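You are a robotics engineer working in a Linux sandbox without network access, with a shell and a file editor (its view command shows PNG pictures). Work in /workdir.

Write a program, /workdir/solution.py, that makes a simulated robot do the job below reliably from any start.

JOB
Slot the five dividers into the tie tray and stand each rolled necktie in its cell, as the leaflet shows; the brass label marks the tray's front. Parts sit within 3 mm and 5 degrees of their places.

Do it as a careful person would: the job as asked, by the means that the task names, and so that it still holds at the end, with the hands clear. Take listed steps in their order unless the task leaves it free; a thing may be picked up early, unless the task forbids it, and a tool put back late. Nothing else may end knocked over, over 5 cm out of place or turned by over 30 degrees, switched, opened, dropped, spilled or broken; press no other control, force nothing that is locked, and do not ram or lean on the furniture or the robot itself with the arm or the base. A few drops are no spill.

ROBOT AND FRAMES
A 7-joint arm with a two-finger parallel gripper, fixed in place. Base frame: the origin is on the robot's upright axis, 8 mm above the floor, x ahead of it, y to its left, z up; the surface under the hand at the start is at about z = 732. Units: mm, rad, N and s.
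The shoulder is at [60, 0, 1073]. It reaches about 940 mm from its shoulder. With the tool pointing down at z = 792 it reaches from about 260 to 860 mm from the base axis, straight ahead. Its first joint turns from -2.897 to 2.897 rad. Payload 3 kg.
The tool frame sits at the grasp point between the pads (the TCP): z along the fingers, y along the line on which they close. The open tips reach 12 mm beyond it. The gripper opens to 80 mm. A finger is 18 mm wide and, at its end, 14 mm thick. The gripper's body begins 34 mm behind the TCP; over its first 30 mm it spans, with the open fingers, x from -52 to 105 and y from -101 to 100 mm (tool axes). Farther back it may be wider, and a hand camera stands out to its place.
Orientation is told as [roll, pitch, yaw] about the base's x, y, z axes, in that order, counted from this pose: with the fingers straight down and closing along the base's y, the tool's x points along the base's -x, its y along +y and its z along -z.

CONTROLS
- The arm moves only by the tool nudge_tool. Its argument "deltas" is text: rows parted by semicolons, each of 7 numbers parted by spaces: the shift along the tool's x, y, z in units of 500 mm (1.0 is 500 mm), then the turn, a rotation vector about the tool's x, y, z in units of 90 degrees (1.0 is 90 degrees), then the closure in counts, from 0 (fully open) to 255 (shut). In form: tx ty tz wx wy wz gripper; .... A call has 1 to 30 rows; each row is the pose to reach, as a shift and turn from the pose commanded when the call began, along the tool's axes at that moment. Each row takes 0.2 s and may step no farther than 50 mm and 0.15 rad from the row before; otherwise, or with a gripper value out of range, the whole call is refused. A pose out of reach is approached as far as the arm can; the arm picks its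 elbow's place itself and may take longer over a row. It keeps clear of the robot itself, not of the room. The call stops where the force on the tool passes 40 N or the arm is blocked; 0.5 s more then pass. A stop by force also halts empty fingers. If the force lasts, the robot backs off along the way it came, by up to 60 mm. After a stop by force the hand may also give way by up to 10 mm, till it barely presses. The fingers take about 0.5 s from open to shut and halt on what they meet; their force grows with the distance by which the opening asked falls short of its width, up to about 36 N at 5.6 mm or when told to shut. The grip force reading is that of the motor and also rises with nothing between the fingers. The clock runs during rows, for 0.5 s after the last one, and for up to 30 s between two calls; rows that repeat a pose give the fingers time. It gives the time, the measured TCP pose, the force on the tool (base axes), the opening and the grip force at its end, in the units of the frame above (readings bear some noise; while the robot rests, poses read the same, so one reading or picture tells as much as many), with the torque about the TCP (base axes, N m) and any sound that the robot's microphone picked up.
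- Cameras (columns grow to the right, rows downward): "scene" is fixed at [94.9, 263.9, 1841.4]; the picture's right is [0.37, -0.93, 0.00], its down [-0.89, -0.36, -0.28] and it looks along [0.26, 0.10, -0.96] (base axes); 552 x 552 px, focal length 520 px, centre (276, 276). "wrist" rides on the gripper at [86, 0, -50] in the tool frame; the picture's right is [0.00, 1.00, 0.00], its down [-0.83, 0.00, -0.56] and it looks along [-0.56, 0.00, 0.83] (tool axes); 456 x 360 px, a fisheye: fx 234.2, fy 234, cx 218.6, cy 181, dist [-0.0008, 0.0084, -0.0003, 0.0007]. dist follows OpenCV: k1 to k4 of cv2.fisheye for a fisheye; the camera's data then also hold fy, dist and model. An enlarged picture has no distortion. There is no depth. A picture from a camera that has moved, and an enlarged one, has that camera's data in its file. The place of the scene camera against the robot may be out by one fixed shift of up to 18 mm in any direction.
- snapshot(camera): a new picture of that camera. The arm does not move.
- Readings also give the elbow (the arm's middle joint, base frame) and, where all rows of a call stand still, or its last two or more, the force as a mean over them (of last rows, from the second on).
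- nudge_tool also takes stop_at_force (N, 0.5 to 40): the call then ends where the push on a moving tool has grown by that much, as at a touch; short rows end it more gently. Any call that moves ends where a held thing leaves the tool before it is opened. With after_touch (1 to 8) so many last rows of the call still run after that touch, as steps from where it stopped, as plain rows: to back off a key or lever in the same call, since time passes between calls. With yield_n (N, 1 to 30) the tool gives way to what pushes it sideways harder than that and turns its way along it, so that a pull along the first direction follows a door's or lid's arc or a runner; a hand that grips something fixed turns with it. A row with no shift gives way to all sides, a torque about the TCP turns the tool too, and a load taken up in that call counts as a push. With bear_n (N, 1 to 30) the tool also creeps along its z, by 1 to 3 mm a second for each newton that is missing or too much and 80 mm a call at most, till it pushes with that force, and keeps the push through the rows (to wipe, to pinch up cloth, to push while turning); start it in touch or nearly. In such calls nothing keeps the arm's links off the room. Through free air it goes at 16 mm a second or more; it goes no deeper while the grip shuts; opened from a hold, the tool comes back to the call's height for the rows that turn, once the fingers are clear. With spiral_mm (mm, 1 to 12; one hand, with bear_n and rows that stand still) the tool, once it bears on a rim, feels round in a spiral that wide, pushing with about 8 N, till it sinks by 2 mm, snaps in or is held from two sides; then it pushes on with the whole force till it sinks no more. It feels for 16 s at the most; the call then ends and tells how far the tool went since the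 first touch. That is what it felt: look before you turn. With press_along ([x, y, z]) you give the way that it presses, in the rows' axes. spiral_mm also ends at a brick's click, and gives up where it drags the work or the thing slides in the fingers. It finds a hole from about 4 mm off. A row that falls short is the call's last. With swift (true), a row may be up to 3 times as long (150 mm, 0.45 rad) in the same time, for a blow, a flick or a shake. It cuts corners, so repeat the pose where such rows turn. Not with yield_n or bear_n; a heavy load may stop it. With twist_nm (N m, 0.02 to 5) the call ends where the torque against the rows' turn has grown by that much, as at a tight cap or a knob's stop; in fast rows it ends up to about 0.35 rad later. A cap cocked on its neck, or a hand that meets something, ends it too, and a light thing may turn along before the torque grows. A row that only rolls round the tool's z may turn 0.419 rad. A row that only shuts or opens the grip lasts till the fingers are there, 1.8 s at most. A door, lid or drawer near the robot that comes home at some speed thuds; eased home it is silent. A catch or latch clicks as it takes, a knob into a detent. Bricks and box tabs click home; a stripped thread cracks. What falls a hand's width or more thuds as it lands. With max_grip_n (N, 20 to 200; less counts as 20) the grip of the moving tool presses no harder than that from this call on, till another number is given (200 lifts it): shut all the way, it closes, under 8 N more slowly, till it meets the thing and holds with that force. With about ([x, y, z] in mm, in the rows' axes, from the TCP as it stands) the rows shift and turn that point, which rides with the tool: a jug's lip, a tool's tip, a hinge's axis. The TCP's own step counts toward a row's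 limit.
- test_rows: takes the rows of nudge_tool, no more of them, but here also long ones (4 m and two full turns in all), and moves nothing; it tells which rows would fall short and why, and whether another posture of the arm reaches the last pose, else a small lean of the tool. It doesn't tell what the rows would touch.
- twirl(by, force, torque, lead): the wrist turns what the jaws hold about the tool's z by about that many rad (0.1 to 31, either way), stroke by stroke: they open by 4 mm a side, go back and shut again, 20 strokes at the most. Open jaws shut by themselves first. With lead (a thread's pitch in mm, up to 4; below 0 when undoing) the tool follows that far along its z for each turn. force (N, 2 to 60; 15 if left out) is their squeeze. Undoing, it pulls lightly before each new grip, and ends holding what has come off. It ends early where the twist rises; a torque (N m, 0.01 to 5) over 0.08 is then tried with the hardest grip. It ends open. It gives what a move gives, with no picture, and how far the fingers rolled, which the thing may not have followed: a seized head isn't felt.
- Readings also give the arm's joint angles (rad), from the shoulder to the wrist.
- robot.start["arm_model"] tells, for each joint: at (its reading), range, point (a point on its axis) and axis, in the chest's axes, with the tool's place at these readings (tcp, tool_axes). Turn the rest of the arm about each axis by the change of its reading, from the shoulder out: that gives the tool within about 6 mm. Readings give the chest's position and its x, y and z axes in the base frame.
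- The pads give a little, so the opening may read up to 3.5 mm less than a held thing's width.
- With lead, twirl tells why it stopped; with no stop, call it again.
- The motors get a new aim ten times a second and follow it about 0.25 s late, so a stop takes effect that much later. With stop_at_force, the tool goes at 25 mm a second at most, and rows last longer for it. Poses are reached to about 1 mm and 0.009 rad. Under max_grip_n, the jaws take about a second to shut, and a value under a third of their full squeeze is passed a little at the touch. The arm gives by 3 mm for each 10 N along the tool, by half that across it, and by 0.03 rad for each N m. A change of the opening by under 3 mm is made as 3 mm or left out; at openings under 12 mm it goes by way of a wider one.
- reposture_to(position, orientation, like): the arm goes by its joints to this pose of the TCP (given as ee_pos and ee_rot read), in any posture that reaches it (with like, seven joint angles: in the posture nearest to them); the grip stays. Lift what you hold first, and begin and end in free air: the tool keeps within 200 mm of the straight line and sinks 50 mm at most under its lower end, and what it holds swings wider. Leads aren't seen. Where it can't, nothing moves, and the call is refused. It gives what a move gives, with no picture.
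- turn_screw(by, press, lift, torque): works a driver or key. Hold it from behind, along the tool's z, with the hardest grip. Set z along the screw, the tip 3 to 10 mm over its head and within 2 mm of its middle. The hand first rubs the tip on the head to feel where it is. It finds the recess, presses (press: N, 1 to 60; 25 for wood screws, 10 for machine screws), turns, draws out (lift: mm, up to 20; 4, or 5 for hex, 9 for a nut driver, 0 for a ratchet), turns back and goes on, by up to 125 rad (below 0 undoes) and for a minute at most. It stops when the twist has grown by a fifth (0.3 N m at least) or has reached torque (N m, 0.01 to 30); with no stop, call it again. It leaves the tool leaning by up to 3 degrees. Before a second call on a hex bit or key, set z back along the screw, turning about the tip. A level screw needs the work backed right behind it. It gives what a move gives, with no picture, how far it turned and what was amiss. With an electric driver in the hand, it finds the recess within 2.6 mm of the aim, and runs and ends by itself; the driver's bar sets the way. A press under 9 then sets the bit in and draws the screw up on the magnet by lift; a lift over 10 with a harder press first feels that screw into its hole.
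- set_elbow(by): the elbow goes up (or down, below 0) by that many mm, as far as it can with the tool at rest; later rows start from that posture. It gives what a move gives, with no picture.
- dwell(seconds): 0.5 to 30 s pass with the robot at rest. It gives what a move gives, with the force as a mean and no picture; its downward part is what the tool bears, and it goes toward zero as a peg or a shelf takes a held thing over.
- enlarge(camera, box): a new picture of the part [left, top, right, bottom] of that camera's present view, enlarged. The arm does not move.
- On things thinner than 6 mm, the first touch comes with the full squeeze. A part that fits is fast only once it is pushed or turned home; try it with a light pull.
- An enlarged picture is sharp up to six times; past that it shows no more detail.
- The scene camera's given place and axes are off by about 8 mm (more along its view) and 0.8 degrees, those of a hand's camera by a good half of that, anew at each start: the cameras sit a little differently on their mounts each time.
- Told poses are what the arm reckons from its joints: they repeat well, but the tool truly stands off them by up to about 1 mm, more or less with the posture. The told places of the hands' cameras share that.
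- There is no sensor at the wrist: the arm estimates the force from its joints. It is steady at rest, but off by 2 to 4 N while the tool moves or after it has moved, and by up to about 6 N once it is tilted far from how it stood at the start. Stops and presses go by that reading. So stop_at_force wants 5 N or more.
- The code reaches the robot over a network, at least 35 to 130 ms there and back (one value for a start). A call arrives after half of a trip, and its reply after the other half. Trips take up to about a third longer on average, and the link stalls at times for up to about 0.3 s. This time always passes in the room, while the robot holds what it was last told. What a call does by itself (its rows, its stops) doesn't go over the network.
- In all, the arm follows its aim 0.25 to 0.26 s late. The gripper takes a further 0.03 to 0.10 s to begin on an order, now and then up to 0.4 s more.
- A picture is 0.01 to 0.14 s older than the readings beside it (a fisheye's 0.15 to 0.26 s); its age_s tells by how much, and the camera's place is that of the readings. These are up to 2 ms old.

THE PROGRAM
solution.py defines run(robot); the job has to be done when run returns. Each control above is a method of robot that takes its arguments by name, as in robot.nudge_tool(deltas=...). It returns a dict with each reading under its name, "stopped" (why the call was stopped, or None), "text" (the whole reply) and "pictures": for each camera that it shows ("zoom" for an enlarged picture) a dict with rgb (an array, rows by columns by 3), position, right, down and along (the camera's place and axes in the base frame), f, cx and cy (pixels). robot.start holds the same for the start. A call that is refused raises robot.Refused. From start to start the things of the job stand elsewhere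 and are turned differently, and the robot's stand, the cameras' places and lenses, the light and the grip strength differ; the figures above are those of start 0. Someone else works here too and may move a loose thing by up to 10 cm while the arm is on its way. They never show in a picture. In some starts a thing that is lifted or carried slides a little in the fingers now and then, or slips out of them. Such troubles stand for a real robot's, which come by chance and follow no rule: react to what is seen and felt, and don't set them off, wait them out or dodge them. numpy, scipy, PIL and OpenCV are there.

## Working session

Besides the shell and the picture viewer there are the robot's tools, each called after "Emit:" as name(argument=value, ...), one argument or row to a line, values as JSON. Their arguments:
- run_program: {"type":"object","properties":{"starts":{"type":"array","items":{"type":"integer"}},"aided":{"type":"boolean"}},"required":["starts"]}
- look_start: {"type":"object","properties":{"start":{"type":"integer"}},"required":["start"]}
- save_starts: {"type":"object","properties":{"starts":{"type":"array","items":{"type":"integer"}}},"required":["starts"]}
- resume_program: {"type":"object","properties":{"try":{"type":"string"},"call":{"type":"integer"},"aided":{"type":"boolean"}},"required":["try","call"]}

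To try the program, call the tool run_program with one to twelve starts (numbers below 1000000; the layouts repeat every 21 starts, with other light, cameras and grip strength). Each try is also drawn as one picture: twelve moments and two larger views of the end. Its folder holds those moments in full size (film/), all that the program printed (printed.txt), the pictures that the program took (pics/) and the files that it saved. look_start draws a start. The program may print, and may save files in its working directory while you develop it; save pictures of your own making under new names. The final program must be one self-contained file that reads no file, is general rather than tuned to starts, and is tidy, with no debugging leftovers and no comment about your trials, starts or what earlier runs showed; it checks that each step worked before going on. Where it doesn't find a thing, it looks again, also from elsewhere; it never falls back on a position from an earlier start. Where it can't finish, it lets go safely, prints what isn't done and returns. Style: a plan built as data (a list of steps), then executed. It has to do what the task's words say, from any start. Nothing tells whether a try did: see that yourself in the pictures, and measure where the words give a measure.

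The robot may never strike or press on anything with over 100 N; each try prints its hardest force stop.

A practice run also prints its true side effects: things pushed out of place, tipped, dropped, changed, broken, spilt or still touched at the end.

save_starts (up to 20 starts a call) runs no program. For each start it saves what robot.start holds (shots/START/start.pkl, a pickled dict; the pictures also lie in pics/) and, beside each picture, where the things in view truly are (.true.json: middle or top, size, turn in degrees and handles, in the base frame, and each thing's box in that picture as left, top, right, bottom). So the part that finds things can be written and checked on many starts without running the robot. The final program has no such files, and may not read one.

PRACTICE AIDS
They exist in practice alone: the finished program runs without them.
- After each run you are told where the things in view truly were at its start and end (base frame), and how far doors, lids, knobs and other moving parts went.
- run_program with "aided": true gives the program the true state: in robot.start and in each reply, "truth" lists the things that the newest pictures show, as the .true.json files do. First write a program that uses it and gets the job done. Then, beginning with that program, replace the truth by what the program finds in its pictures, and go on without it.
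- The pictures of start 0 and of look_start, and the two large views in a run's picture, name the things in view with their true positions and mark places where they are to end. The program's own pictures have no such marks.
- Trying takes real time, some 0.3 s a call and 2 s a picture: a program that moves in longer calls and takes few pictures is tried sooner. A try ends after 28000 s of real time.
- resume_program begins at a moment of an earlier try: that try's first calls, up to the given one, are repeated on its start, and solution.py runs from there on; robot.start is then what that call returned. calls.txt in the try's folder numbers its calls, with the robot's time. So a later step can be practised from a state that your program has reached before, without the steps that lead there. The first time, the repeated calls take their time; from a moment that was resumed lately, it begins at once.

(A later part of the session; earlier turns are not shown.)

```bash
cd /workdir; cat dev/p6_bench.py
```

```text
# ---------------------------------------------------------------- knowing where things are

ROUGH_TABLE = 735.0                         # only for the first looks; the tray then gives the height
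HOVER = 135.0                               # height of the TCP over the table between two places
WIDE = [((-0.85, -0.95), (0.85, 0.75))]
SURVEY_STOPS = [(-0.4, 430), (-0.4, 730), (-0.85, 730), (-0.95, 430), (0.1, 380), (0.05, 700),
                (0.55, 730), (0.7, 400), (-0.2, 600), (-0.65, 600), (-1.3, 560)]
HALVES = [((-1.0, -0.75), (0.12, 0.37)), ((-0.12, -0.75), (1.0, 0.37))]

Sighting = collections.namedtuple("Sighting", "pose tint tail_is_sure")


class Bench:
    """Keeps track of the things on the table and moves the hand among them."""

    def __init__(self, robot):
        self.arm = Arm(robot)
        self.table = ROUGH_TABLE
        self.frames = {"table": np.eye(4), "loose": np.eye(4)}
        self.rests = {}                     # part -> (the frame that holds it or "hand", its pose there)
        self.last_seen = {}                 # part -> where it was when it went missing
        self.tints = {tie: tie.tint for tie in TIES}
        self.table_colour = None
        self.known_table = None             # the area within which things stood at first
        scene = robot.start["pictures"]["scene"]
        self.ahead = bearing(scene["position"] + np.multiply(
            scene["along"], (ROUGH_TABLE - scene["position"][2]) / scene["along"][2]))

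    def holder(self, part):
        return self.rests.get(part, [None])[0]

    def parts_in(self, holder):
        return [part for part in DIVIDERS + TIES if self.holder(part) == holder]

    @property
    def held(self):
        return next(iter(self.parts_in("hand")), None)

    def pose_of(self, part):
        holder, pose = self.rests[part]
        return (self.arm.pose if holder == "hand" else self.frames[holder]) @ pose

    def box_of(self, part):
        return part.box.at(self.pose_of(part))

    def lose(self, part):
        self.last_seen[part] = self.box_of(part).pose[:2, 3]
        del self.rests[part]

    def contents(self, holder, skip=()):
        return [part.box.at(self.rests[part][1]) for part in self.parts_in(holder) if part not in skip]

    def obstacles(self, *skip):
        boxes = []
        for name, frame in self.frames.items():
            shape = {"tray": WALLS, "rack": RACK, "leaflet": [LEAFLET]}.get(name, [])
            boxes += placed(([] if name in skip else shape) + self.contents(name, skip), frame)
        return boxes

    def screens(self, *skip):
        """Everything that may hide something from the camera."""
        return self.obstacles(*skip) + placed(self.contents("hand", skip), self.arm.pose)

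    def room(self, poses, opening, *skip):
        """For each pose, how far hand and wrist stay from the table and the things on it."""
        ground = Box((-2000, -2000, 0), (2000, 2000, self.table))
        floor = Box((-INNER[0], -INNER[1], 0), (*INNER, FLOOR), self.frames["tray"])
        wrists = np.array([wrist_of(pose)[2] for pose in poses]) - self.table - TIE_HEIGHT - WRIST_RADIUS
        return np.minimum(clearance(poses, hand_skin(round(opening)), self.obstacles(*skip) + [ground, floor]), wrists)

    # ------------------------------------------------------------ moving

    def route(self, goal):
        """A clear way to the goal, drawn in or raised where need be; None if there is none."""
        here, load = self.arm.aim, self.contents("hand")
        skin = np.concatenate([hand_skin(round(max(self.arm.width, self.arm.opening)))] + [box.skin(10) for box in load])
        obstacles = self.obstacles()
        ends = clearance([here, goal], skin, obstacles)
        if not in_reach(goal) or ends[1] < 3:
            return None
        for inward, upward in ((0, 0), (0, 30), (60, 0), (60, 40), (160, 50), (300, 200)):
            stops = [here]
            for end in (here, goal) if inward + upward else ():
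                polar = to_polar(end)
                polar[1:3] = max(polar[1] - inward, min(polar[1], 380)), polar[2] + upward
                stops.append(from_polar(*polar))
            poses = [pose for one, other in zip(stops, stops[1:] + [goal]) for pose in arc(one, other)]
            if (min(map(reach_left, poses)) > 0 and clearance(poses, skin, obstacles).min() > min(18, ends.min() - 2)
                    and self.arm.can_follow(poses)):
                return poses + [goal] * 2
        return None

    def try_travel(self, *goals):
        """Goes to the first of the goals that can be reached; False if there is none."""
        self.arm.raise_elbow()
        poses = next(filter(None, map(self.route, goals)), None)
        self.check_move(poses and self.arm.send(poses))
        return poses is not None

    def travel(self, *goals):
        if not self.try_travel(*goals):
            raise Trouble("there is no clear way for the hand")

    def move(self, *goals, **options):
        self.check_move(self.arm.line(*goals, **options))

    def check_move(self, stopped=None):
        if self.held and self.arm.width < 1.5:
            raise Trouble(f"the {self.held.name} has slipped out of the fingers")
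        if stopped:
            raise Trouble(f"the hand was stopped ({stopped})")

    def vantages(self, target, height, spins=(0.0,), lean=0.25, slant=0.2):
        """Hand poses from which the camera sees the target from that height, the best first."""
        for inward, spin in itertools.product((0, 50, 100, 160, -70), spins):
            heading = turn(z=bearing(target) + spin)
            hand = heading @ turn(y=lean) @ DOWN
            eye = target + apply(heading, [-height * np.tan(slant), 0, height + abs(inward) / 2])
            pose = shift(*eye - apply(hand, self.arm.mount[:3, 3]) - apply(turn(z=bearing(target)), [inward, 0, 0])) @ hand
            if in_reach(pose) and self.room([pose], FULL_OPEN)[0] > 20:
                yield pose

    # ------------------------------------------------------------ finding things

    def sweep(self, stops, windows=WIDE, height=335, lean=0.25):
        """Wide pictures from above everything, at pairs of bearing (from straight ahead) and radius."""
        for angle, radius in stops:
            if self.try_travel(from_polar(self.ahead + angle, radius, self.table + height, 0, lean - 0.15 * (radius > 690))):
                for window in windows:
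                    yield self.arm.window(*window)

    def find_tray(self):
        for view in self.sweep([(0, 480), (0.3, 600), (-0.3, 600), (0.6, 450), (-0.6, 450)]):
            pose, _ = find_shape(view, WALLS, self.table, DARK)
            pose, _ = search_outline(view, WALLS, pose, (8, 8, 20, 0.03), (2, 2, 5, 0.015), DARK)
            pose, share = fit_outline([view], WALLS, pose, [5, 5, 10, 0, 0, 0.03], DARK)
            log("find tray", share, S(pose))  #dev
            if share > 0.6:
                self.frames["tray"], self.ahead = pose, bearing(pose[:3, 3])
                return
        raise Trouble("the tray was not found")

    def find_leaflet(self):
        guess = shift(*self.frames["tray"][:3, 3]) @ turn(z=self.ahead - np.pi / 2) @ shift(y=320)
        radius = to_polar(guess @ DOWN)[1] - 350
        for view in self.sweep([(angle, radius) for angle in (-0.1, -0.35, 0.15)], height=420, lean=-0.2):
            pose, contrast = find_leaflet(view, guess, 280, 0.96)
            log("find leaflet", contrast, S(inv(guess) @ pose)); keep("leaflet", view, pose)  #dev
            if contrast > 0.45:
                self.frames["leaflet"] = pose
                return
        raise Trouble("the leaflet was not found")

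    def find_rack(self):
        shape = RACK + self.contents("rack")
        for view in self.sweep([(0.5, 580), (0.8, 500), (0.2, 680), (-0.5, 580), (1.1, 580)]):
            pose, contrast = find_shape(view, shape, self.table, WARM, self.obstacles("rack", *DIVIDERS))
            pose, share = fit_outline([view], shape, pose, [5, 5, 0, 0, 0, 0.03], WARM)
            log("find rack", contrast, share, S(pose)); keep("rack", view, pose)  #dev
            if contrast > 0.22 and share > 0.55:
                self.frames["rack"] = pose
                return
        raise Trouble("the rack was not found")

    def calibrate_camera(self):
        tray, views = self.frames["tray"], []
        for spin, lean, height in ((-1.4, 0.25, 270), (0, 0, 230), (0, 0.55, 300), (1.5, 0.3, 270),
                                   (3.0, 0.45, 320), (3.0, 0.15, 280)):
            self.travel(*self.vantages(apply(tray, [0, 0, RIM]), height, [spin, 0.8 * spin], lean, 0.45 - lean))
            views.append(self.arm.look(Box((-160, -125, 0), (160, 125, RIM), tray).skin(80)))
        keep("cal", tray, *views)  #dev
        tray, correction, misfit = calibrate(views, tray)
        log("calibrate", misfit, S(correction), off(self, "tray", tray))  #dev
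        if misfit > 2.5:
            raise Trouble("the looks at the tray do not agree")
        self.frames["tray"], self.table, self.arm.correction = tray, tray[2, 3], correction

    def sight(self, name, span=0):
        """Measures anew where the tray or the rack stands, from where the hand is."""
        pose, dividers = self.frames[name], self.contents(name, TIES)
        view = self.arm.look(Box((-165 - span, -135 - span, 0), (165 + span, 135 + span, RIM), pose).skin(60))
        screens = self.screens(name, *set(self.parts_in(name)) - set(TIES))
        shape, tone = ([box.top() for box in WALLS + RIBS + dividers], None) if name == "tray" else (RACK + dividers, WARM)
        if span:
            pose, _ = search_outline(view, shape, pose, (span, span, 0, 0.7), (4, 4, 1, 0.04), tone, screens)
        pose, contrast = search_outline(view, shape, pose, (12, 12, 0, 0.06), (1.5, 1.5, 1, 0.015), tone, screens)
        pose, share = fit_outline([view], shape, pose, [3, 3, 0, 0, 0, 0.02], tone, screens, (1.8, 1.2, 1.2))
        log("sight", name, contrast, share, S(inv(self.frames[name]) @ pose), off(self, name, pose)); keep("sight" + name, view, pose)  #dev
        if contrast < 0.3 or share < (0.72 if name == "tray" else 0.4) or norm((pose - self.frames[name])[:3, 3]) > 8 + 2 * span:
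            raise Trouble(f"the {name} is not where it was")
        self.frames[name] = pose
        return view

    def find_again(self, name):
        """Looks from higher up, all round the place where the tray or the rack stood."""
        for height, spin in ((330, 0), (380, 1.0), (380, -1.0)):
            try:
                self.travel(*self.vantages(self.frames[name][:3, 3], height, [spin], 0.45, 0.1))
                self.sight(name, 125)
                return self.sight(name)
            except Trouble:
                continue
        raise Trouble(f"the {name} was not found again")

    def find_front(self):
        """Turns the tray's frame so that the brass label lies at -y."""
        tray = self.frames["tray"]
        for side in sorted((tray, tray @ turn(z=np.pi)), key=lambda side: norm(apply(side, [0, -100, 0]) - SHOULDER)):
            facing = wrap(yaw_of(side) + np.pi / 2 - self.ahead)
            self.frames["tray"] = side
            self.travel(*self.vantages(apply(side, [0, -108, 20]), 230, [facing, 0.7 * facing], 0.0, 0.5))
            view = self.sight("tray")
            wall = np.stack(np.meshgrid(np.arange(-90, 91, 3), [-108.5], np.arange(12, 27, 2)), -1)[0]
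            points = apply(self.frames["tray"], wall)
            green, clear = logs(view.sample(view.project(points)))[..., 1], view.shows(points, self.screens())
            label, wood = green[clear & (np.abs(wall[..., 0]) < 28)], green[clear & (np.abs(wall[..., 0]) > 45)]
            if min(len(label), len(wood)) > 40:
                log("label", np.median(label) - np.median(wood), len(label), len(wood))  #dev
                if np.median(label) - np.median(wood) < 0.3:
                    self.frames["tray"] = self.frames["tray"] @ turn(z=np.pi)
                return
        raise Trouble("the brass label was not seen")

    def sight_end(self, divider, pose, span, height, **options):
        """Corrects a standing divider's pose along its length, by a look from straight above its end."""
        end = pose @ shift(-divider.length / 2, 0, DIVIDER_HEIGHT)
        self.move(end @ shift(self.arm.camera[0, 3], 0, height) @ DOWN, **options)
        view = self.arm.look(apply(end, square_grid(span + 10, span + 10)))
        found, contrast = find_end(view, end, span, divider.tone)
        log("end", contrast, S(inv(end) @ found), off(self, divider, pose @ shift((inv(end) @ found)[0, 3]))); keep("end", view, end, found)  #dev
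        if contrast < 0.1:
            self.lose(divider)
            raise Trouble(f"the {divider.name} is not where it was")
        self.tints.setdefault(divider, logs(view.flatten(found @ shift(6), 1, 0.5)[0].mean((0, 1))) - self.table_colour)
        return pose @ shift((inv(end) @ found)[0, 3])

    def examine_tie(self, pose, span=14.0):
        """A close look at the end of a tie that faces the camera; None if there is no tie near that pose."""
        eye = (self.arm.pose @ self.arm.camera)[:3, 3]
        face = max(tie_ends(pose), key=lambda end: apply(inv(end), eye)[2])
        view = self.arm.look(apply(face, square_grid(span + 26, span + 26)))
        end, match = search_spiral(view, face, span)
        end, share = fit_spiral([view], end, [5, 5, 0, 0, 0, 0.5])
        if match < 0.5 or share < 0.85:
            log("  no tie at", face[:3, 3], match, share)  #dev
            return None
        tail = measure_tail(view, end)
        end = end @ turn(z=tail or 0.0)
        log("  tie", match, share, tail, off(self, "tie", end))  #dev
        return Sighting(tie_behind(end, eye), logs(top_colour(view, end)) - self.table_colour,
                        tail is not None and apply(inv(end), eye)[1] > 0)

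    def new_ties(self, view, known):
        """Sightings of the ties that stand on the table in a picture, apart from those at known poses."""
        hidden = self.screens(*self.parts_in("table")) + [Box((-142, -108, 0), (142, 108, 70), self.frames["tray"])]
        spots = [shift(*spot) for spot in spot_ties(view, self.table + TIE_HEIGHT, hidden)
                 if all(norm(spot[:2] - pose[:2, 3]) > 12 for pose in known)]
        return [found for found in map(self.examine_tie, spots)
                if found and all(norm((found.pose - pose)[:2, 3]) > 12 for pose in known)]

    def find_ties(self, *found):
        """Finds the ties that stand on the table; those that are not where they were are told apart by colour."""
        wanted, found = [tie for tie in TIES if self.holder(tie) in (None, "table")], list(found)
        for view in self.sweep(SURVEY_STOPS if wanted else [], HALVES):
            if self.table_colour is None:
                self.table_colour = logs(np.median(view.rgb[100:-100], axis=(0, 1)))
            found += self.new_ties(view, [sighting.pose for sighting in found])
            if len(found) >= len(wanted):
                break
        if not found:
            return
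        differences = np.array([[sighting.tint - self.tints[tie] for tie in wanted] for sighting in found])
        unmoved = np.array([[tie in self.rests and norm((sighting.pose - self.pose_of(tie))[:2, 3]) < 12 for tie in wanted]
                            for sighting in found])
        cast = np.zeros(3)
        for _ in range(3):
            misfits = norm(differences - cast) ** 2 - 10 * unmoved
            rows, columns = optimize.linear_sum_assignment(misfits)
            cast = np.median(differences[rows, columns], axis=0) * (len(rows) > 4)
        for row, column in zip(rows, columns):
            if misfits[row, column] < 0.5:
                self.rests[wanted[column]], self.tints[wanted[column]] = ("table", found[row].pose), found[row].tint
            log("TINT", wanted[column].name, found[row][1], misfits[row, column], off(self, wanted[column], found[row][0]))  #dev

    def look_round(self, region):
        """Pictures of a region from above and from all sides that the arm can get to."""
        middle, views = region.pose[:3, 3], []
        for spin, lean, slant in ((0, 0.5, 0.05), (-1.4, 0.1, 0.5), (0, 0.1, 0.55), (1.5, 0.1, 0.5), (2.9, 0.1, 0.45)):
            if self.try_travel(*self.vantages(middle, 290, [spin, 0.8 * spin], lean, slant)):
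                views.append(self.arm.look(region.skin(100)))
        return views

    def spot_stray(self, part, middle, span, *likely):
        """Poses that a part may have within a span round a point, with their scores, the best first."""
        middle = np.r_[middle, self.table]
        views = self.look_round(Box((-span, -span, 0), (span, span, 50), shift(*middle)))
        colour, others = self.tints[part] + self.table_colour, self.obstacles()
        keep("stray", part.name, colour, middle, span, [(type(b).__name__, b.half, b.pose) for b in others], dict(self.frames), STATE["truth"], *views)  #dev
        if len(views) < 2:
            return []
        if part in TIES:
            return find_fallen_tie(views, part, colour, middle, span, others)
        likely += self.frames["rack"] @ part.in_rack, self.frames["tray"] @ part.in_tray
        return find_fallen_divider(views, part, colour, self.table, others, likely)

    def find_stray(self, part):
        """Looks for a part where it was last seen and then all over the table; a closer look has to confirm it."""
        places = [from_polar(self.ahead + angle, radius, 0)[:2, 3] for angle, radius in SURVEY_STOPS[:8]]
        last = self.last_seen.get(part, places[0])
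        for place in [last] + sorted(places, key=lambda place: norm(place - last)):
            for rough, _ in self.spot_stray(part, place, 200):
                log("stray?", part.name, _, S(rough), off(self, part, rough))  #dev
                for pose, score in self.spot_stray(part, (rough @ part.box.pose)[:2, 3], 0.7 * part.box.half.max() + 35, rough):
                    if score > 0.3:
                        log("stray", part.name, score, S(pose), off(self, part, pose))  #dev
                        self.rests[part] = self.settle(part, pose)
                        return
        raise Trouble(f"the {part.name} was not found")

    def settle(self, part, pose):
        """What holds a part that was found in a pose, and its pose there."""
        middle = (pose @ part.box.pose)[:3, 3]
        if part in DIVIDERS:
            for holder, slot, play in (("tray", part.in_tray, 1.8), ("rack", part.in_rack, 5)):
                if part.box.at(self.frames[holder] @ slot).distance(part.box.at(pose).skin(300)).max() < play and pose[2, 2] > 0:
                    return holder, slot
            flat = shift(*middle) @ turn(z=yaw_of(pose)) @ turn(x=np.sign(pose[2, 1]) * np.pi / 2) @ inv(part.box.pose)
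            for level in self.table + 2 + np.array([0, FLOOR, RIM]):
                if abs(middle[2] - level) < 2.5 and abs(pose[2, 0]) < 0.015 and abs(pose[2, 2]) < 0.2:
                    return "loose", shift(z=level - middle[2]) @ flat
        elif pose[2, 2] > 0.97:
            in_tray = (np.abs(apply(inv(self.frames["tray"]), middle)[:2]) < INNER).all()
            top = self.table + FLOOR * in_tray + TIE_HEIGHT
            if abs(pose[2, 3] - top) < 7:
                return "loose" if in_tray else "table", shift(*middle[:2], top)
        return "loose", pose
```

```bash
cd /workdir; cat dev/p7_job.py
```

```text
# ---------------------------------------------------------------- grips and motions

CARRY = 78.0                                # a carried part's height over the table, clear of the ties
END_TO_GRIP = 81.5                          # a held divider's near end stays in the camera's view
FACE_OPENING, EDGE_OPENING, TIE_OPENING = 26.0, 44.0, 64.0
CAGE = 14.0                                 # an opening in which a divider stands loose but cannot fall
IN_PADS = np.array([1, 0, 1, 0, 1, 0])      # the shifts and turns that closing pads do not square up
ROLL = 0.3

# A divider goes in leaning, so that one lower edge finds the slots: first its near end, which is drawn
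# against wall and rib, then its far end. Rows: gap of the near end from its wall; that end's shift
# toward the rib and height over the rim; the same for the far end; the lean.
OVER_SLOTS = (2.2, 0.3, 8.0, 0.0, 16.0, ROLL)
INTO_SLOTS = [(2.2, 0.3, -2.0, 0.0, 6.0, ROLL),
              (-1.0, 3.0, -3.5, 0.0, 4.0, ROLL),
              (-1.5, 2.8, -3.5, 0.0, -2.0, ROLL),
              (-1.5, 2.8, -3.5, 3.0, -3.5, ROLL),
              (-1.2, 3.4, -6.0, 3.6, -6.0, 0.0),
              (-1.0, 3.4, -12.0, 3.6, -12.0, 0.0)]
HOME = (-1.0, 3.4, -33.0, 3.6, -33.0, 0.0)

# A fallen divider is laid across the tray's rim. There the leaning hand closes on it step by step: one pad
# stops its lower edge and the other slips under it and tips it up. Rows: the hand's lean, the opening,
# the stopping pad's distance from that edge, and how far its tip reaches past the edge.
RIM_STANDS = [turn(z=flip) @ shift(x, 0, RIM) @ turn(z=np.pi / 2) for x in (12, -56, -104, 80) for flip in (0, np.pi)]
LYING = shift(0, -2, 2) @ turn(x=np.pi / 2)
TIPPING = [(0, 60, 14, 8), (0, 38, 3, 8), (0.58, 38, 4.5, 3), (0.58, 33, 2, 6), (0.58, 29.5, 2, 6),
           (0.58, 26, 2, 5.5), (0.58, 22.5, 2, 5), (0.58, 19, 2, 4), (0.58, 15.5, 2, 3.5), (0.58, 12, 3, 3)]

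# Grips on a tie, the best first: the hand's angle to the tie's axis, and the TCP's distance
# from that axis and below the tie's top.
TIE_STYLES = [(0, 0, 12), (0.2, 0, 12), (0.4, 0, 12), (0.6, 0, 11), (0.75, 3, 9), (0.8, 9, 7), (0.8, 14, 6),
              (1.05, 6, 22), (1.05, 13, 22), (1.57, 8, 30), (-1.57, 8, 30), (1.57, 20, 30), (-1.57, 20, 30),
              (2.1, 6, 38), (2.62, 0, 48)]


def divider_grip(divider):
    return shift(END_TO_GRIP - divider.length / 2, 0, DIVIDER_HEIGHT - 8) @ DOWN


def fallen_divider_grips(divider):
    """Sets of grips on a divider in any pose, the best first, each with the width that it holds."""
    marks = np.linspace(-1, 1, 11) * (divider.length / 2 - 12)
    for roll, lean in ((0, 0), (0.25, 0), (0, 0.3), (0.5, 0), (0.4, 0.3), (0, 0.6), (0.4, 0.6)):
        turns = [turn(x=way) @ turn(z=flip) for way in {roll, -roll} for flip in (0, np.pi)]
        tips = 12 * np.cos(lean) + 9.5 * np.sin(lean)
        for depth in (18, 10):
            yield 4, [shift(x, 0, DIVIDER_HEIGHT) @ way @ shift(z=tips - depth) @ turn(y=lean) @ DOWN
                      for x in marks for way in turns]
        for depth in (5, 3, 1.3):
            yield 32, [shift(x, 0, DIVIDER_HEIGHT / 2) @ turn(x=-np.pi / 2) @ way
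                       @ shift(z=tips - depth - 16 * np.sin(roll)) @ turn(y=lean) @ DOWN for x in marks for way in turns]


def slotting_pose(divider, side, stage):
    """The divider's pose at a stage of going in, in the frame of its final place."""
    gap, near_y, near_z, far_y, far_z, roll = stage
    length = divider.length
    return (shift(gap - length / 2 - 0.5, side * near_y, DIVIDER_HEIGHT + near_z)
            @ turn(z=side * (far_y - near_y) / length) @ turn(y=(near_z - far_z) / length)
            @ turn(x=-side * roll) @ shift(length / 2, -2 * side, 0))


def tipping_hand(stage, flip):
    """The hand's pose at a stage of tipping a divider up, in the frame of its stand."""
    lean, opening, gap, past = stage
    return shift(0, -2, 4) @ turn(x=lean) @ shift(0, gap - opening / 2, 12 - past) @ turn(z=flip) @ DOWN


def tie_grips(lean, back, depth):
    return [turn(z=angle) @ shift(back * np.sign(lean), 0, -depth) @ turn(y=lean) @ DOWN
            for angle in np.arange(96) * np.pi / 48]


# ---------------------------------------------------------------- the steps of the job

class Job(Bench):

    def __init__(self, robot):
        super().__init__(robot)
        self.drawn = 0.0                    # how far the rack has been drawn toward the robot
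        self.grip_views = []                # spots on the held part, with their pictures as it was taken

    def survey(self):
        self.rests.update({divider: ("rack", divider.in_rack) for divider in DIVIDERS})
        self.find_tray()
        self.find_leaflet()
        self.calibrate_camera()
        self.find_leaflet()
        self.find_rack()
        self.find_ties()
        self.find_front()
        self.known_table = spatial.Delaunay([box.pose[:2, 3] for box in self.obstacles()])

    # ------------------------------------------------------------ handling any part

    def above(self, pose, height=HOVER):
        return shift(z=self.table + height - pose[2, 3]) @ pose

    def choose_grip(self, grips, opening, need, places, *skip):
        """The grip that leaves the hand room at all places and turns it least; None if none has the room needed."""
        grips = [grip for grip in grips if all((place @ grip)[2, 2] < -0.3 and in_reach(place @ grip, 0.03) for place in places)]
        if not grips:
            return None
        hands = [[place @ grip for grip in grips] for place in places]
        rooms = np.min([self.room(poses, opening, *skip) for poses in hands], axis=0)
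        polar = np.array([[to_polar(pose) for pose in poses] for poses in hands])
        effort = (0.5 * np.abs(polar[..., 5]) + 6 * norm(polar[..., 3:5])).sum(0) + 0.01 * norm(np.array(grips)[:, :3, 3])
        merit = np.where(rooms > need, np.minimum(rooms, 9) - effort, -np.inf)
        return grips[merit.argmax()] if rooms.max() > need else None

    def lower(self, goal, slack):
        """Goes down to the goal, slowly over the last stretch, where a touch ends the move too."""
        self.move(shift(z=slack) @ goal, pace=5, stop_at_force=10)
        self.arm.line(goal, pace=1, free=False, stop_at_force=7)
        self.check_move()

    def close_on(self, part, pose, grip, width):
        for opening in (width + 5, 0):
            self.arm.jaws(opening)
        if abs(self.arm.width - width) > 2 + 0.15 * width:
            raise Trouble(f"the {part.name} is not between the fingers")
        held = step_pose(pose_step(inv(self.arm.pose) @ pose @ grip) * IN_PADS) @ inv(grip)
        self.rests[part] = "hand", held
        spots = [held] if part in TIES else [held @ shift(x - part.length / 2, 0, DIVIDER_HEIGHT) for x in (7, 58)]
        self.grip_views = [(spot, self.look_at_grip(spot)) for spot in spots]
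        log("held", part.name, self.arm.width, off(self, part, self.pose_of(part))); maybe_slide(self)  #dev

    def look_at_grip(self, spot):
        half = 26 if self.held in TIES else 8
        return self.arm.look(apply(self.arm.pose @ spot, square_grid(half, half)))

    def has_slid(self):
        compare = tie_has_slid if self.held in TIES else divider_has_slid
        return any(compare(view, self.look_at_grip(spot), spot) for spot, view in self.grip_views)

    def at_carry_height(self, hand):
        lowest = self.held.box.at(hand @ self.rests[self.held][1]).skin(300)[:, 2].min()
        return shift(z=max(self.table + CARRY - lowest, 0)) @ hand

    def lift(self):
        start, end = self.arm.aim, self.at_carry_height(self.arm.aim)
        if end[2, 3] > start[2, 3] + 3:
            self.move(*[shift(z=rise) @ start for rise in (2, 5, 9, 15) if start[2, 3] + rise < end[2, 3]], end, pace=15)

    def hand_for(self, pose):
        """The hand pose that puts the held part in a pose of the tray's frame."""
        return self.frames["tray"] @ pose @ inv(self.rests[self.held][1])

    def ease(self, pose, opening):
        """Rates how well the hand can put its part in a pose of the tray's frame."""
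        return in_reach(self.hand_for(pose), 0.15), min(self.room([self.hand_for(pose)], opening)[0], 5)

    def carry_over_tray(self, pose):
        self.lift()
        self.travel(self.at_carry_height(self.hand_for(pose)))
        self.sight("tray")

    def release(self, holder, pose):
        self.rests[self.held] = holder, pose
        self.arm.jaws(self.arm.width + 12)
        self.move(self.above(self.arm.aim), pace=15)

    # ------------------------------------------------------------ dividers

    def rack_pose(self, divider, rack):
        """The divider's frame in the rack, turned so that its grip lies on the robot's side."""
        ways = [rack @ divider.in_rack @ turn(z=flip) for flip in (0, np.pi)]
        ways = [way for way in ways if abs(to_polar(way @ DOWN)[5] - SPIN_MIDDLE) < SPIN_RANGE - 0.2]
        return max(ways, key=lambda way: reach_left(way @ divider_grip(divider)))

    def grasp_in_rack(self, divider, grip):
        self.arm.opening = FACE_OPENING
        self.travel(self.above(self.rack_pose(divider, self.frames["rack"]) @ grip))
        self.sight("rack")
        pose = self.rack_pose(divider, self.frames["rack"])
        pose = self.sight_end(divider, pose, 10, 45)
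        self.move(shift(z=28) @ pose @ grip)
        self.move(pose @ grip, pace=5, stop_at_force=10)
        self.close_on(divider, pose, grip, 4)

    def slide_rack(self, distance):
        """Draws the rack along its rails, by the foremost divider."""
        handle, rack = DIVIDERS[-1], self.frames["rack"]
        skin = np.concatenate([box.skin(10) for box in RACK + self.contents("rack")])
        way = [rack @ shift(y=-step) for step in np.linspace(0, distance, 8)]
        if clearance(way, skin, self.obstacles("rack", *self.parts_in("rack"))).min() < 1:
            raise Trouble("something stands in the rack's way")
        self.grasp_in_rack(handle, shift(z=DIVIDER_HEIGHT - 8) @ DOWN)
        rack, start = self.frames["rack"], shift(z=1) @ self.arm.aim
        self.arm.line(start, shift(*-distance * rack[:3, 1]) @ start, pace=5, stop_at_force=12)
        moved = (start - self.arm.aim)[:3, 3] @ rack[:3, 1]
        self.frames["rack"], self.drawn = rack @ shift(y=-moved), self.drawn + moved
        self.release("rack", handle.in_rack)
        self.sight("rack")
        if abs(moved - distance) > 3:
            raise Trouble("the rack did not slide all the way")

    def draw_rack_near(self, divider):
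        for distance in range(0, 200, 10):
            grip = self.rack_pose(divider, self.frames["rack"] @ shift(y=-distance)) @ divider_grip(divider)
            if reach_left(grip) > (12 if distance else 5):
                if distance:
                    self.slide_rack(distance)
                return

    def put_rack_back(self):
        if self.drawn > 5:
            self.slide_rack(-self.drawn)

    def free_stands(self, divider):
        """The stands on the rim at which a divider's ends touch nothing."""
        skin = np.concatenate([divider.box.at(way @ divider.on_stand).skin(10) for way in (LYING, np.eye(4))])
        rooms = clearance(self.frames["tray"] @ np.array(RIM_STANDS), skin, self.obstacles("tray", "rack", *DIVIDERS))
        return [stand for stand, room in zip(RIM_STANDS, rooms) if room >= min(rooms.max(), 12)]

    def tipping_places(self, divider):
        """The stands on the rim, each with a turn of the hand, at which there is room to tip a divider up."""
        for stand, flip in itertools.product(self.free_stands(divider), (0, np.pi)):
            hands = [self.frames["tray"] @ stand @ tipping_hand(stage, flip) for stage in TIPPING]
            if all(in_reach(hand, 0.15) and self.room([hand], stage[1], divider)[0] > 1 for hand, stage in zip(hands, TIPPING)):
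                yield stand, flip

    def grasp_fallen_divider(self, divider):
        pose = self.pose_of(divider)
        pose = pose @ turn(z=np.pi * (pose[2, 1] < 0))
        flat = [shift(z=6) @ self.frames["tray"] @ stand @ LYING @ divider.on_stand
                for stand, _ in self.tipping_places(divider)]
        for width, grips in fallen_divider_grips(divider):
            opening = FACE_OPENING if width == 4 else EDGE_OPENING
            for places in [[pose]] if width == 4 else [[pose, place] for place in flat]:
                grip = self.choose_grip(grips, opening, -0.5, places, divider)
                if grip is not None:
                    log("fallen grip", width, S(grip), self.room([pose @ grip], opening, divider))  #dev
                    self.arm.opening = opening
                    self.travel(self.above(pose @ grip @ shift(z=-20)))
                    self.move(pose @ grip @ shift(z=-20), pace=10)
                    self.move(pose @ grip @ shift(z=-4), pace=3, stop_at_force=10)
                    self.arm.line(pose @ grip @ shift(z=2.5), pace=0.6, free=False, stop_at_force=6)
                    self.close_on(divider, pose, grip, width)
                    return
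        raise Trouble(f"the hand has no room to take the fallen {divider.name}")

    def tip_divider_up(self, divider):
        """Lays a divider that is held by its edges across the rim and takes it by its faces."""
        places = [(stand, flip, stand @ LYING @ divider.on_stand) for stand, flip in self.tipping_places(divider)]
        if not places:
            raise Trouble(f"there is no room to raise the {divider.name}")
        stand, flip, flat = max(places, key=lambda place: self.ease(place[2], EDGE_OPENING))
        self.carry_over_tray(flat)
        self.lower(shift(z=4) @ self.hand_for(flat), 6)
        self.release("loose", self.frames["tray"] @ flat)
        hands = [self.frames["tray"] @ stand @ tipping_hand(stage, flip) for stage in TIPPING]
        self.travel(self.above(hands[0]))
        self.move(shift(z=30) @ hands[0], pace=10)
        for hand, (_, opening, _, _) in zip(hands, TIPPING):
            self.arm.opening = opening
            self.move(hand, pace=3, stop_at_force=12)
            keep("tip", self.arm.window((-.7, -.6), (.7, .7)))  #dev
        grip = inv(divider.on_stand) @ shift(z=12) @ turn(z=flip) @ DOWN
        self.close_on(divider, self.arm.pose @ inv(grip), grip, 4)

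    def stand_divider_on_rim(self, divider):
        """Stands a divider that is held by its faces across the rim."""
        held = self.rests[divider][1]
        grip = inv(held @ turn(z=np.pi * (held[0, 0] > 0)))
        self.rests[divider] = "hand", inv(step_pose(pose_step(grip @ DOWN) * IN_PADS) @ DOWN)
        stands = [stand @ divider.on_stand @ turn(z=flip) for stand in self.free_stands(divider) for flip in (0, np.pi)]
        stand = max(stands, key=lambda stand: self.ease(stand, CAGE))
        self.carry_over_tray(stand)
        self.lower(self.hand_for(stand), 25)
        return stand

    def renew_grip(self, divider):
        """Takes a held divider anew as it stands on the rim: squarely, and at the right distance from its end."""
        if self.arm.width > CAGE:
            self.tip_divider_up(divider)
        stand = self.stand_divider_on_rim(divider)
        pose, grip = self.frames["tray"] @ stand, divider_grip(divider)
        self.rests[divider] = "loose", pose
        self.arm.jaws(CAGE)
        for span in (16, 8, 4):
            pose = self.sight_end(divider, pose, span, -8, pace=3, stop_at_force=12)
        self.move(pose @ grip, pace=3)
        self.close_on(divider, pose, grip, 4)

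    def insert_divider(self, divider):
        def pose(flip, side, stage):
            return divider.in_tray @ turn(z=flip) @ slotting_pose(divider, side, stage)

        def merit(way):
            hands = [self.hand_for(pose(*way, stage)) for stage in (OVER_SLOTS, INTO_SLOTS[3], HOME)]
            return (all(in_reach(hand, 0.15) for hand in hands),
                    min(self.room(hands, 4, *DIVIDERS).min(), 11) - 3 * abs(to_polar(hands[0])[5]))

        way = max(itertools.product((0, np.pi), (-1, 1)), key=merit)
        self.carry_over_tray(shift(z=85) @ pose(*way, HOME))
        if self.has_slid():
            raise Trouble(f"the {divider.name} has slid in the fingers")
        self.move(self.hand_for(pose(*way, OVER_SLOTS)), pace=10)
        self.move(*[self.hand_for(pose(*way, stage)) for stage in INTO_SLOTS], pace=1, free=False, stop_at_force=20)
        self.move(shift(z=2.5) @ self.hand_for(pose(*way, HOME)), pace=3, free=False, stop_at_force=20)
        self.arm.line(self.hand_for(pose(*way, HOME)), pace=1, free=False, stop_at_force=10)
        if self.has_slid():
            raise Trouble(f"the {divider.name} has slid in the fingers")
        self.release("tray", divider.in_tray)

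    def check_divider(self, divider):
        """Makes sure that both ends of a divider are in their slots."""
        self.sight("tray")
        spin = to_polar(self.arm.aim)[5]
        self.travel(*self.vantages(self.box_of(divider).pose[:3, 3], 250, [spin, 0], 0.45, 0.1))
        self.sight("tray")
        ends = [self.pose_of(divider) @ turn(z=flip) @ shift(-divider.length / 2, 0, DIVIDER_HEIGHT) for flip in (0, np.pi)]
        for end in ends:
            view = self.arm.look(apply(end, square_grid(20, 20)))
            found, contrast = find_end(view, end, 4, divider.tone)
            log("check end", contrast, S(inv(end) @ found)[:2]); keep("end", view, end, found)  #dev
            if contrast < 0.1 or norm((found - end)[:3, 3]) > 2.5:
                self.lose(divider)
                raise Trouble(f"the {divider.name} does not sit in its slots")

    def slot_divider(self, divider):
        if self.holder(divider) == "loose":
            self.grasp_fallen_divider(divider)
        if self.holder(divider) == "hand":
            self.renew_grip(divider)
        if self.holder(divider) == "rack":
            self.draw_rack_near(divider)
            self.grasp_in_rack(divider, divider_grip(divider))
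        if self.holder(divider) == "hand":
            self.insert_divider(divider)
            self.check_divider(divider)

    # ------------------------------------------------------------ ties

    def grip_for(self, tie, *skip):
        """The best grip that the hand has room for, if possible one that also suits the tie's cell."""
        here, cell = self.pose_of(tie), self.frames["tray"] @ tie.in_tray
        for style, places in [(TIE_STYLES[0], [here, cell])] + [(style, [here]) for style in TIE_STYLES]:
            grip = self.choose_grip(tie_grips(*style), TIE_OPENING, 1.5, places, tie, *skip)
            if grip is not None:
                log("style", style, len(places))  #dev
                return grip
        return None

    def make_room(self, tie):
        """Moves the tie that is most in the way of taking this one."""
        others = [other for other in self.parts_in("table") if other is not tie]
        grip = self.grip_for(tie, *others)
        if grip is None:
            raise Trouble(f"the hand cannot get at the {tie.name}")
        hand, skin = self.pose_of(tie) @ grip, hand_skin(TIE_OPENING)
        for other in sorted(others, key=lambda other: clearance([hand], skin, [self.box_of(other)])[0]):
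            if self.grip_for(other) is not None:
                self.grasp_tie(other)
                self.park_tie(other)
                return

    def grasp_tie(self, tie):
        self.arm.opening = TIE_OPENING
        self.travel(self.above(self.pose_of(tie) @ self.grip_for(tie), 120))
        found = self.examine_tie(self.pose_of(tie))
        if found:
            self.rests[tie] = self.holder(tie), found.pose
        elif self.holder(tie) == "table":
            self.lose(tie)
        moved = self.new_ties(self.arm.window(*WIDE[0]), [self.pose_of(other) for other in TIES if other in self.rests])
        if moved or tie not in self.rests:
            self.find_ties(*moved)
            return
        pose, grip = self.pose_of(tie), self.grip_for(tie)
        if grip is None:
            raise Trouble(f"the hand has no room to take the {tie.name}")
        if norm(pose_step(inv(self.arm.aim) @ pose @ grip)[3:]) > 0.3:
            self.travel(self.above(pose @ grip, 120))
        self.move(shift(z=36) @ pose @ grip)
        self.move(pose @ grip, pace=5, stop_at_force=10)
        self.close_on(tie, pose, grip, 2 * TIE_RADIUS)

    def free_spots(self, near):
        """Points on the table with room round them, the handiest first."""
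        grid = apply(shift(*near[:2], self.table + 15), square_grid(600, 15)).reshape(-1, 3)
        radius = norm(grid[:, :2] - SHOULDER[:2])
        grid = grid[(self.known_table.find_simplex(grid[:, :2]) >= 0) & (radius > 380) & (radius < 720)]
        things = self.obstacles() + [Box((-142, -108, 0), (142, 108, RIM), self.frames["tray"]),
                                     Box((-82, -118, 0), (82, 118, RIM), self.frames["rack"])]
        gap = np.min([box.distance(grid) for box in things], axis=0)
        grid, gap = grid[gap > 42], gap[gap > 42]
        return grid[np.argsort(norm(grid - near) - 6 * np.minimum(gap, 70)), :2]

    def park_tie(self, tie):
        """Stands the held tie on a free spot or, if the grip does not allow that, lays it there with its top to the robot."""
        held = self.rests[tie][1]
        lean = np.arctan2(held[0, 2], -held[2, 2])
        stands = -0.55 < lean < 1.2
        tilt = lean if stands else lean - np.sign(lean) * np.pi / 2
        spins = np.arange(-1.4, 3.2, 0.35) if stands else np.array([0, -0.5, 0.5, -1, 1]) + np.pi * (lean < 0)
        spins = sorted(spins, key=lambda spin: abs(spin - to_polar(self.arm.aim)[5]))
        self.lift()
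        for spot in self.free_spots(self.arm.aim[:3, 3]):
            middle = np.r_[spot, self.table + (TIE_HEIGHT / 2 if stands else TIE_RADIUS)]
            hands = [turn(z=bearing(spot) + spin) @ turn(y=tilt) @ DOWN for spin in spins]
            hands = [shift(*middle - (hand @ held @ tie.box.pose)[:3, 3]) @ hand for hand in hands]
            for hand, room in zip(hands, self.room(hands, TIE_OPENING)):
                if room > 3 and in_reach(hand, 0.15) and self.try_travel(self.at_carry_height(hand)):
                    log("park", lean, to_polar(hand), room)  #dev
                    self.move(shift(z=40) @ hand, pace=10)
                    self.lower(shift(z=-3) @ hand, 18)
                    self.release(*self.settle(tie, hand @ held))
                    return
        raise Trouble(f"there is no free spot for the {tie.name}")

    def seat_tie(self, tie):
        """Stands the held tie in its cell, or parks it for a better grip."""
        hand = self.hand_for(tie.in_tray)
        if hand[2, 2] < -0.995 and in_reach(hand) and self.room([hand], TIE_OPENING)[0] > 0.5:
            self.carry_over_tray(tie.in_tray)
            if not self.has_slid():
                self.lower(self.hand_for(tie.in_tray), 3)
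                self.release("tray", tie.in_tray)
                return
        self.park_tie(tie)

    def check_tie(self, tie, distance, angle):
        """Looks at a tie in its cell; if it is off by more than that, it counts as loose again."""
        found = self.examine_tie(self.pose_of(tie))
        if not found:
            self.lose(tie)
            raise Trouble(f"the {tie.name} does not stand in its cell")
        miss = pose_step(inv(self.pose_of(tie)) @ found.pose)
        log("SEAT", S(inv(self.pose_of(tie)) @ found.pose), found.tail_is_sure)  #dev
        if norm(miss[:3]) > distance or found.tail_is_sure and norm(miss[3:]) > angle:
            self.rests[tie] = "loose", found.pose

    def stand_tie(self, tie):
        if self.held not in (None, tie):
            self.park_tie(self.held)
        for _ in range(12):
            if self.holder(tie) is None:
                self.find_stray(tie)
            elif self.holder(tie) == "hand":
                self.seat_tie(tie)
            elif self.holder(tie) != "tray" and self.grip_for(tie) is None:
                self.make_room(tie)
            elif self.holder(tie) != "tray":
                self.grasp_tie(tie)
            else:
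                if norm((self.arm.aim - self.pose_of(tie))[:2, 3]) > 20:
                    self.travel(*self.vantages(self.pose_of(tie)[:3, 3], 180))
                self.sight("tray")
                self.check_tie(tie, 1.8, 0.07)
                if self.holder(tie) == "tray":
                    return
        raise Trouble(f"the {tie.name} did not come to stand in its cell")

    # ------------------------------------------------------------ finishing and mishaps

    def inspect(self):
        """Looks at all ties once more and puts right any that has been nudged since."""
        self.travel(*self.vantages(apply(self.frames["tray"], [0, 0, RIM]), 260, [0, 1], 0.45, 0.1))
        self.sight("tray")
        for tie in TIES:
            if self.holder(tie) == "tray":
                self.check_tie(tie, 2.6, np.pi)
        for tie in TIES:
            if self.holder(tie) != "tray":
                self.stand_tie(tie)

    def withdraw(self):
        self.travel(from_polar(self.ahead, 450, self.table + 300))

    def get_clear(self):
        """Notes whether the hand has lost its part, and raises it."""
        if self.held:
            self.arm.jaws(0)
            if self.arm.width < 1.5:
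                log("LOST", self.held.name, S(self.arm.pose)[:3])  #dev
                self.lose(self.held)
        if not self.held:
            self.arm.jaws(max(self.arm.opening, min(self.arm.width + 12, TIE_OPENING)))
        if self.arm.aim[2, 3] < self.table + HOVER - 5:
            self.move(self.above(self.arm.aim), pace=5, stop_at_force=20)

    def regroup(self):
        """After a mishap: finds everything anew that may have been moved or have fallen."""
        self.get_clear()
        if self.known_table is None:
            return
        for part in self.parts_in("loose"):
            self.lose(part)
        save_state(self)  #dev
        self.find_again("tray")
        if any(self.holder(divider) != "tray" for divider in DIVIDERS):
            self.find_again("rack")
        self.find_ties()
        for part in self.parts_in(None):
            if part in self.last_seen:
                self.find_stray(part)

    def give_up(self):
        """Puts down what the hand holds and takes the hand away."""
        self.get_clear()
        part = self.held
        if part in TIES:
            self.park_tie(part)
        elif part:
            place = RIM_STANDS[0] @ (LYING if self.arm.width > CAGE else np.eye(4)) @ part.on_stand
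            place = max((place, turn(z=np.pi) @ place), key=lambda place: in_reach(self.hand_for(place)))
            self.travel(self.at_carry_height(self.hand_for(place)))
            self.lower(self.hand_for(place), 25)
            self.release("loose", self.frames["tray"] @ place)
        self.withdraw()


PLAN = [("look over the table", Job.survey, ()),
        *[(f"slot in the {divider.name}", Job.slot_divider, (divider,)) for divider in DIVIDERS[:-1]],
        ("put the rack back", Job.put_rack_back, ()),
        (f"slot in the {DIVIDERS[-1].name}", Job.slot_divider, (DIVIDERS[-1],)),
        *[(f"stand the {tie.name} in its cell", Job.stand_tie, (tie,)) for tie in TIES],
        ("check the filled tray", Job.inspect, ()),
        ("take the hand away", Job.withdraw, ())]
ATTEMPTS = 6


def carry_out(job, title, action, arguments):
    """Tries a step until it has worked; False if it never does."""
    for attempt in range(ATTEMPTS):
        try:
            if attempt:
                job.regroup()
            action(job, *arguments)
            return True
        except (Trouble, job.arm.robot.Refused) as trouble:
            log("TROUBLE", trouble); trouble = str(trouble)[:75]  #dev
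            print(f"{title}: {trouble}")
    return False


def run(robot):
    job = Job(robot)
    STATE["job"] = job  #dev
    for number, step in enumerate(PLAN):
        log("==", step[0])  #dev
        if not carry_out(job, *step):
            carry_out(job, "let go", Job.give_up, ())
            print("Not done:", "; ".join(title for title, _, _ in PLAN[number:]))
            return
    print("Done.")
```

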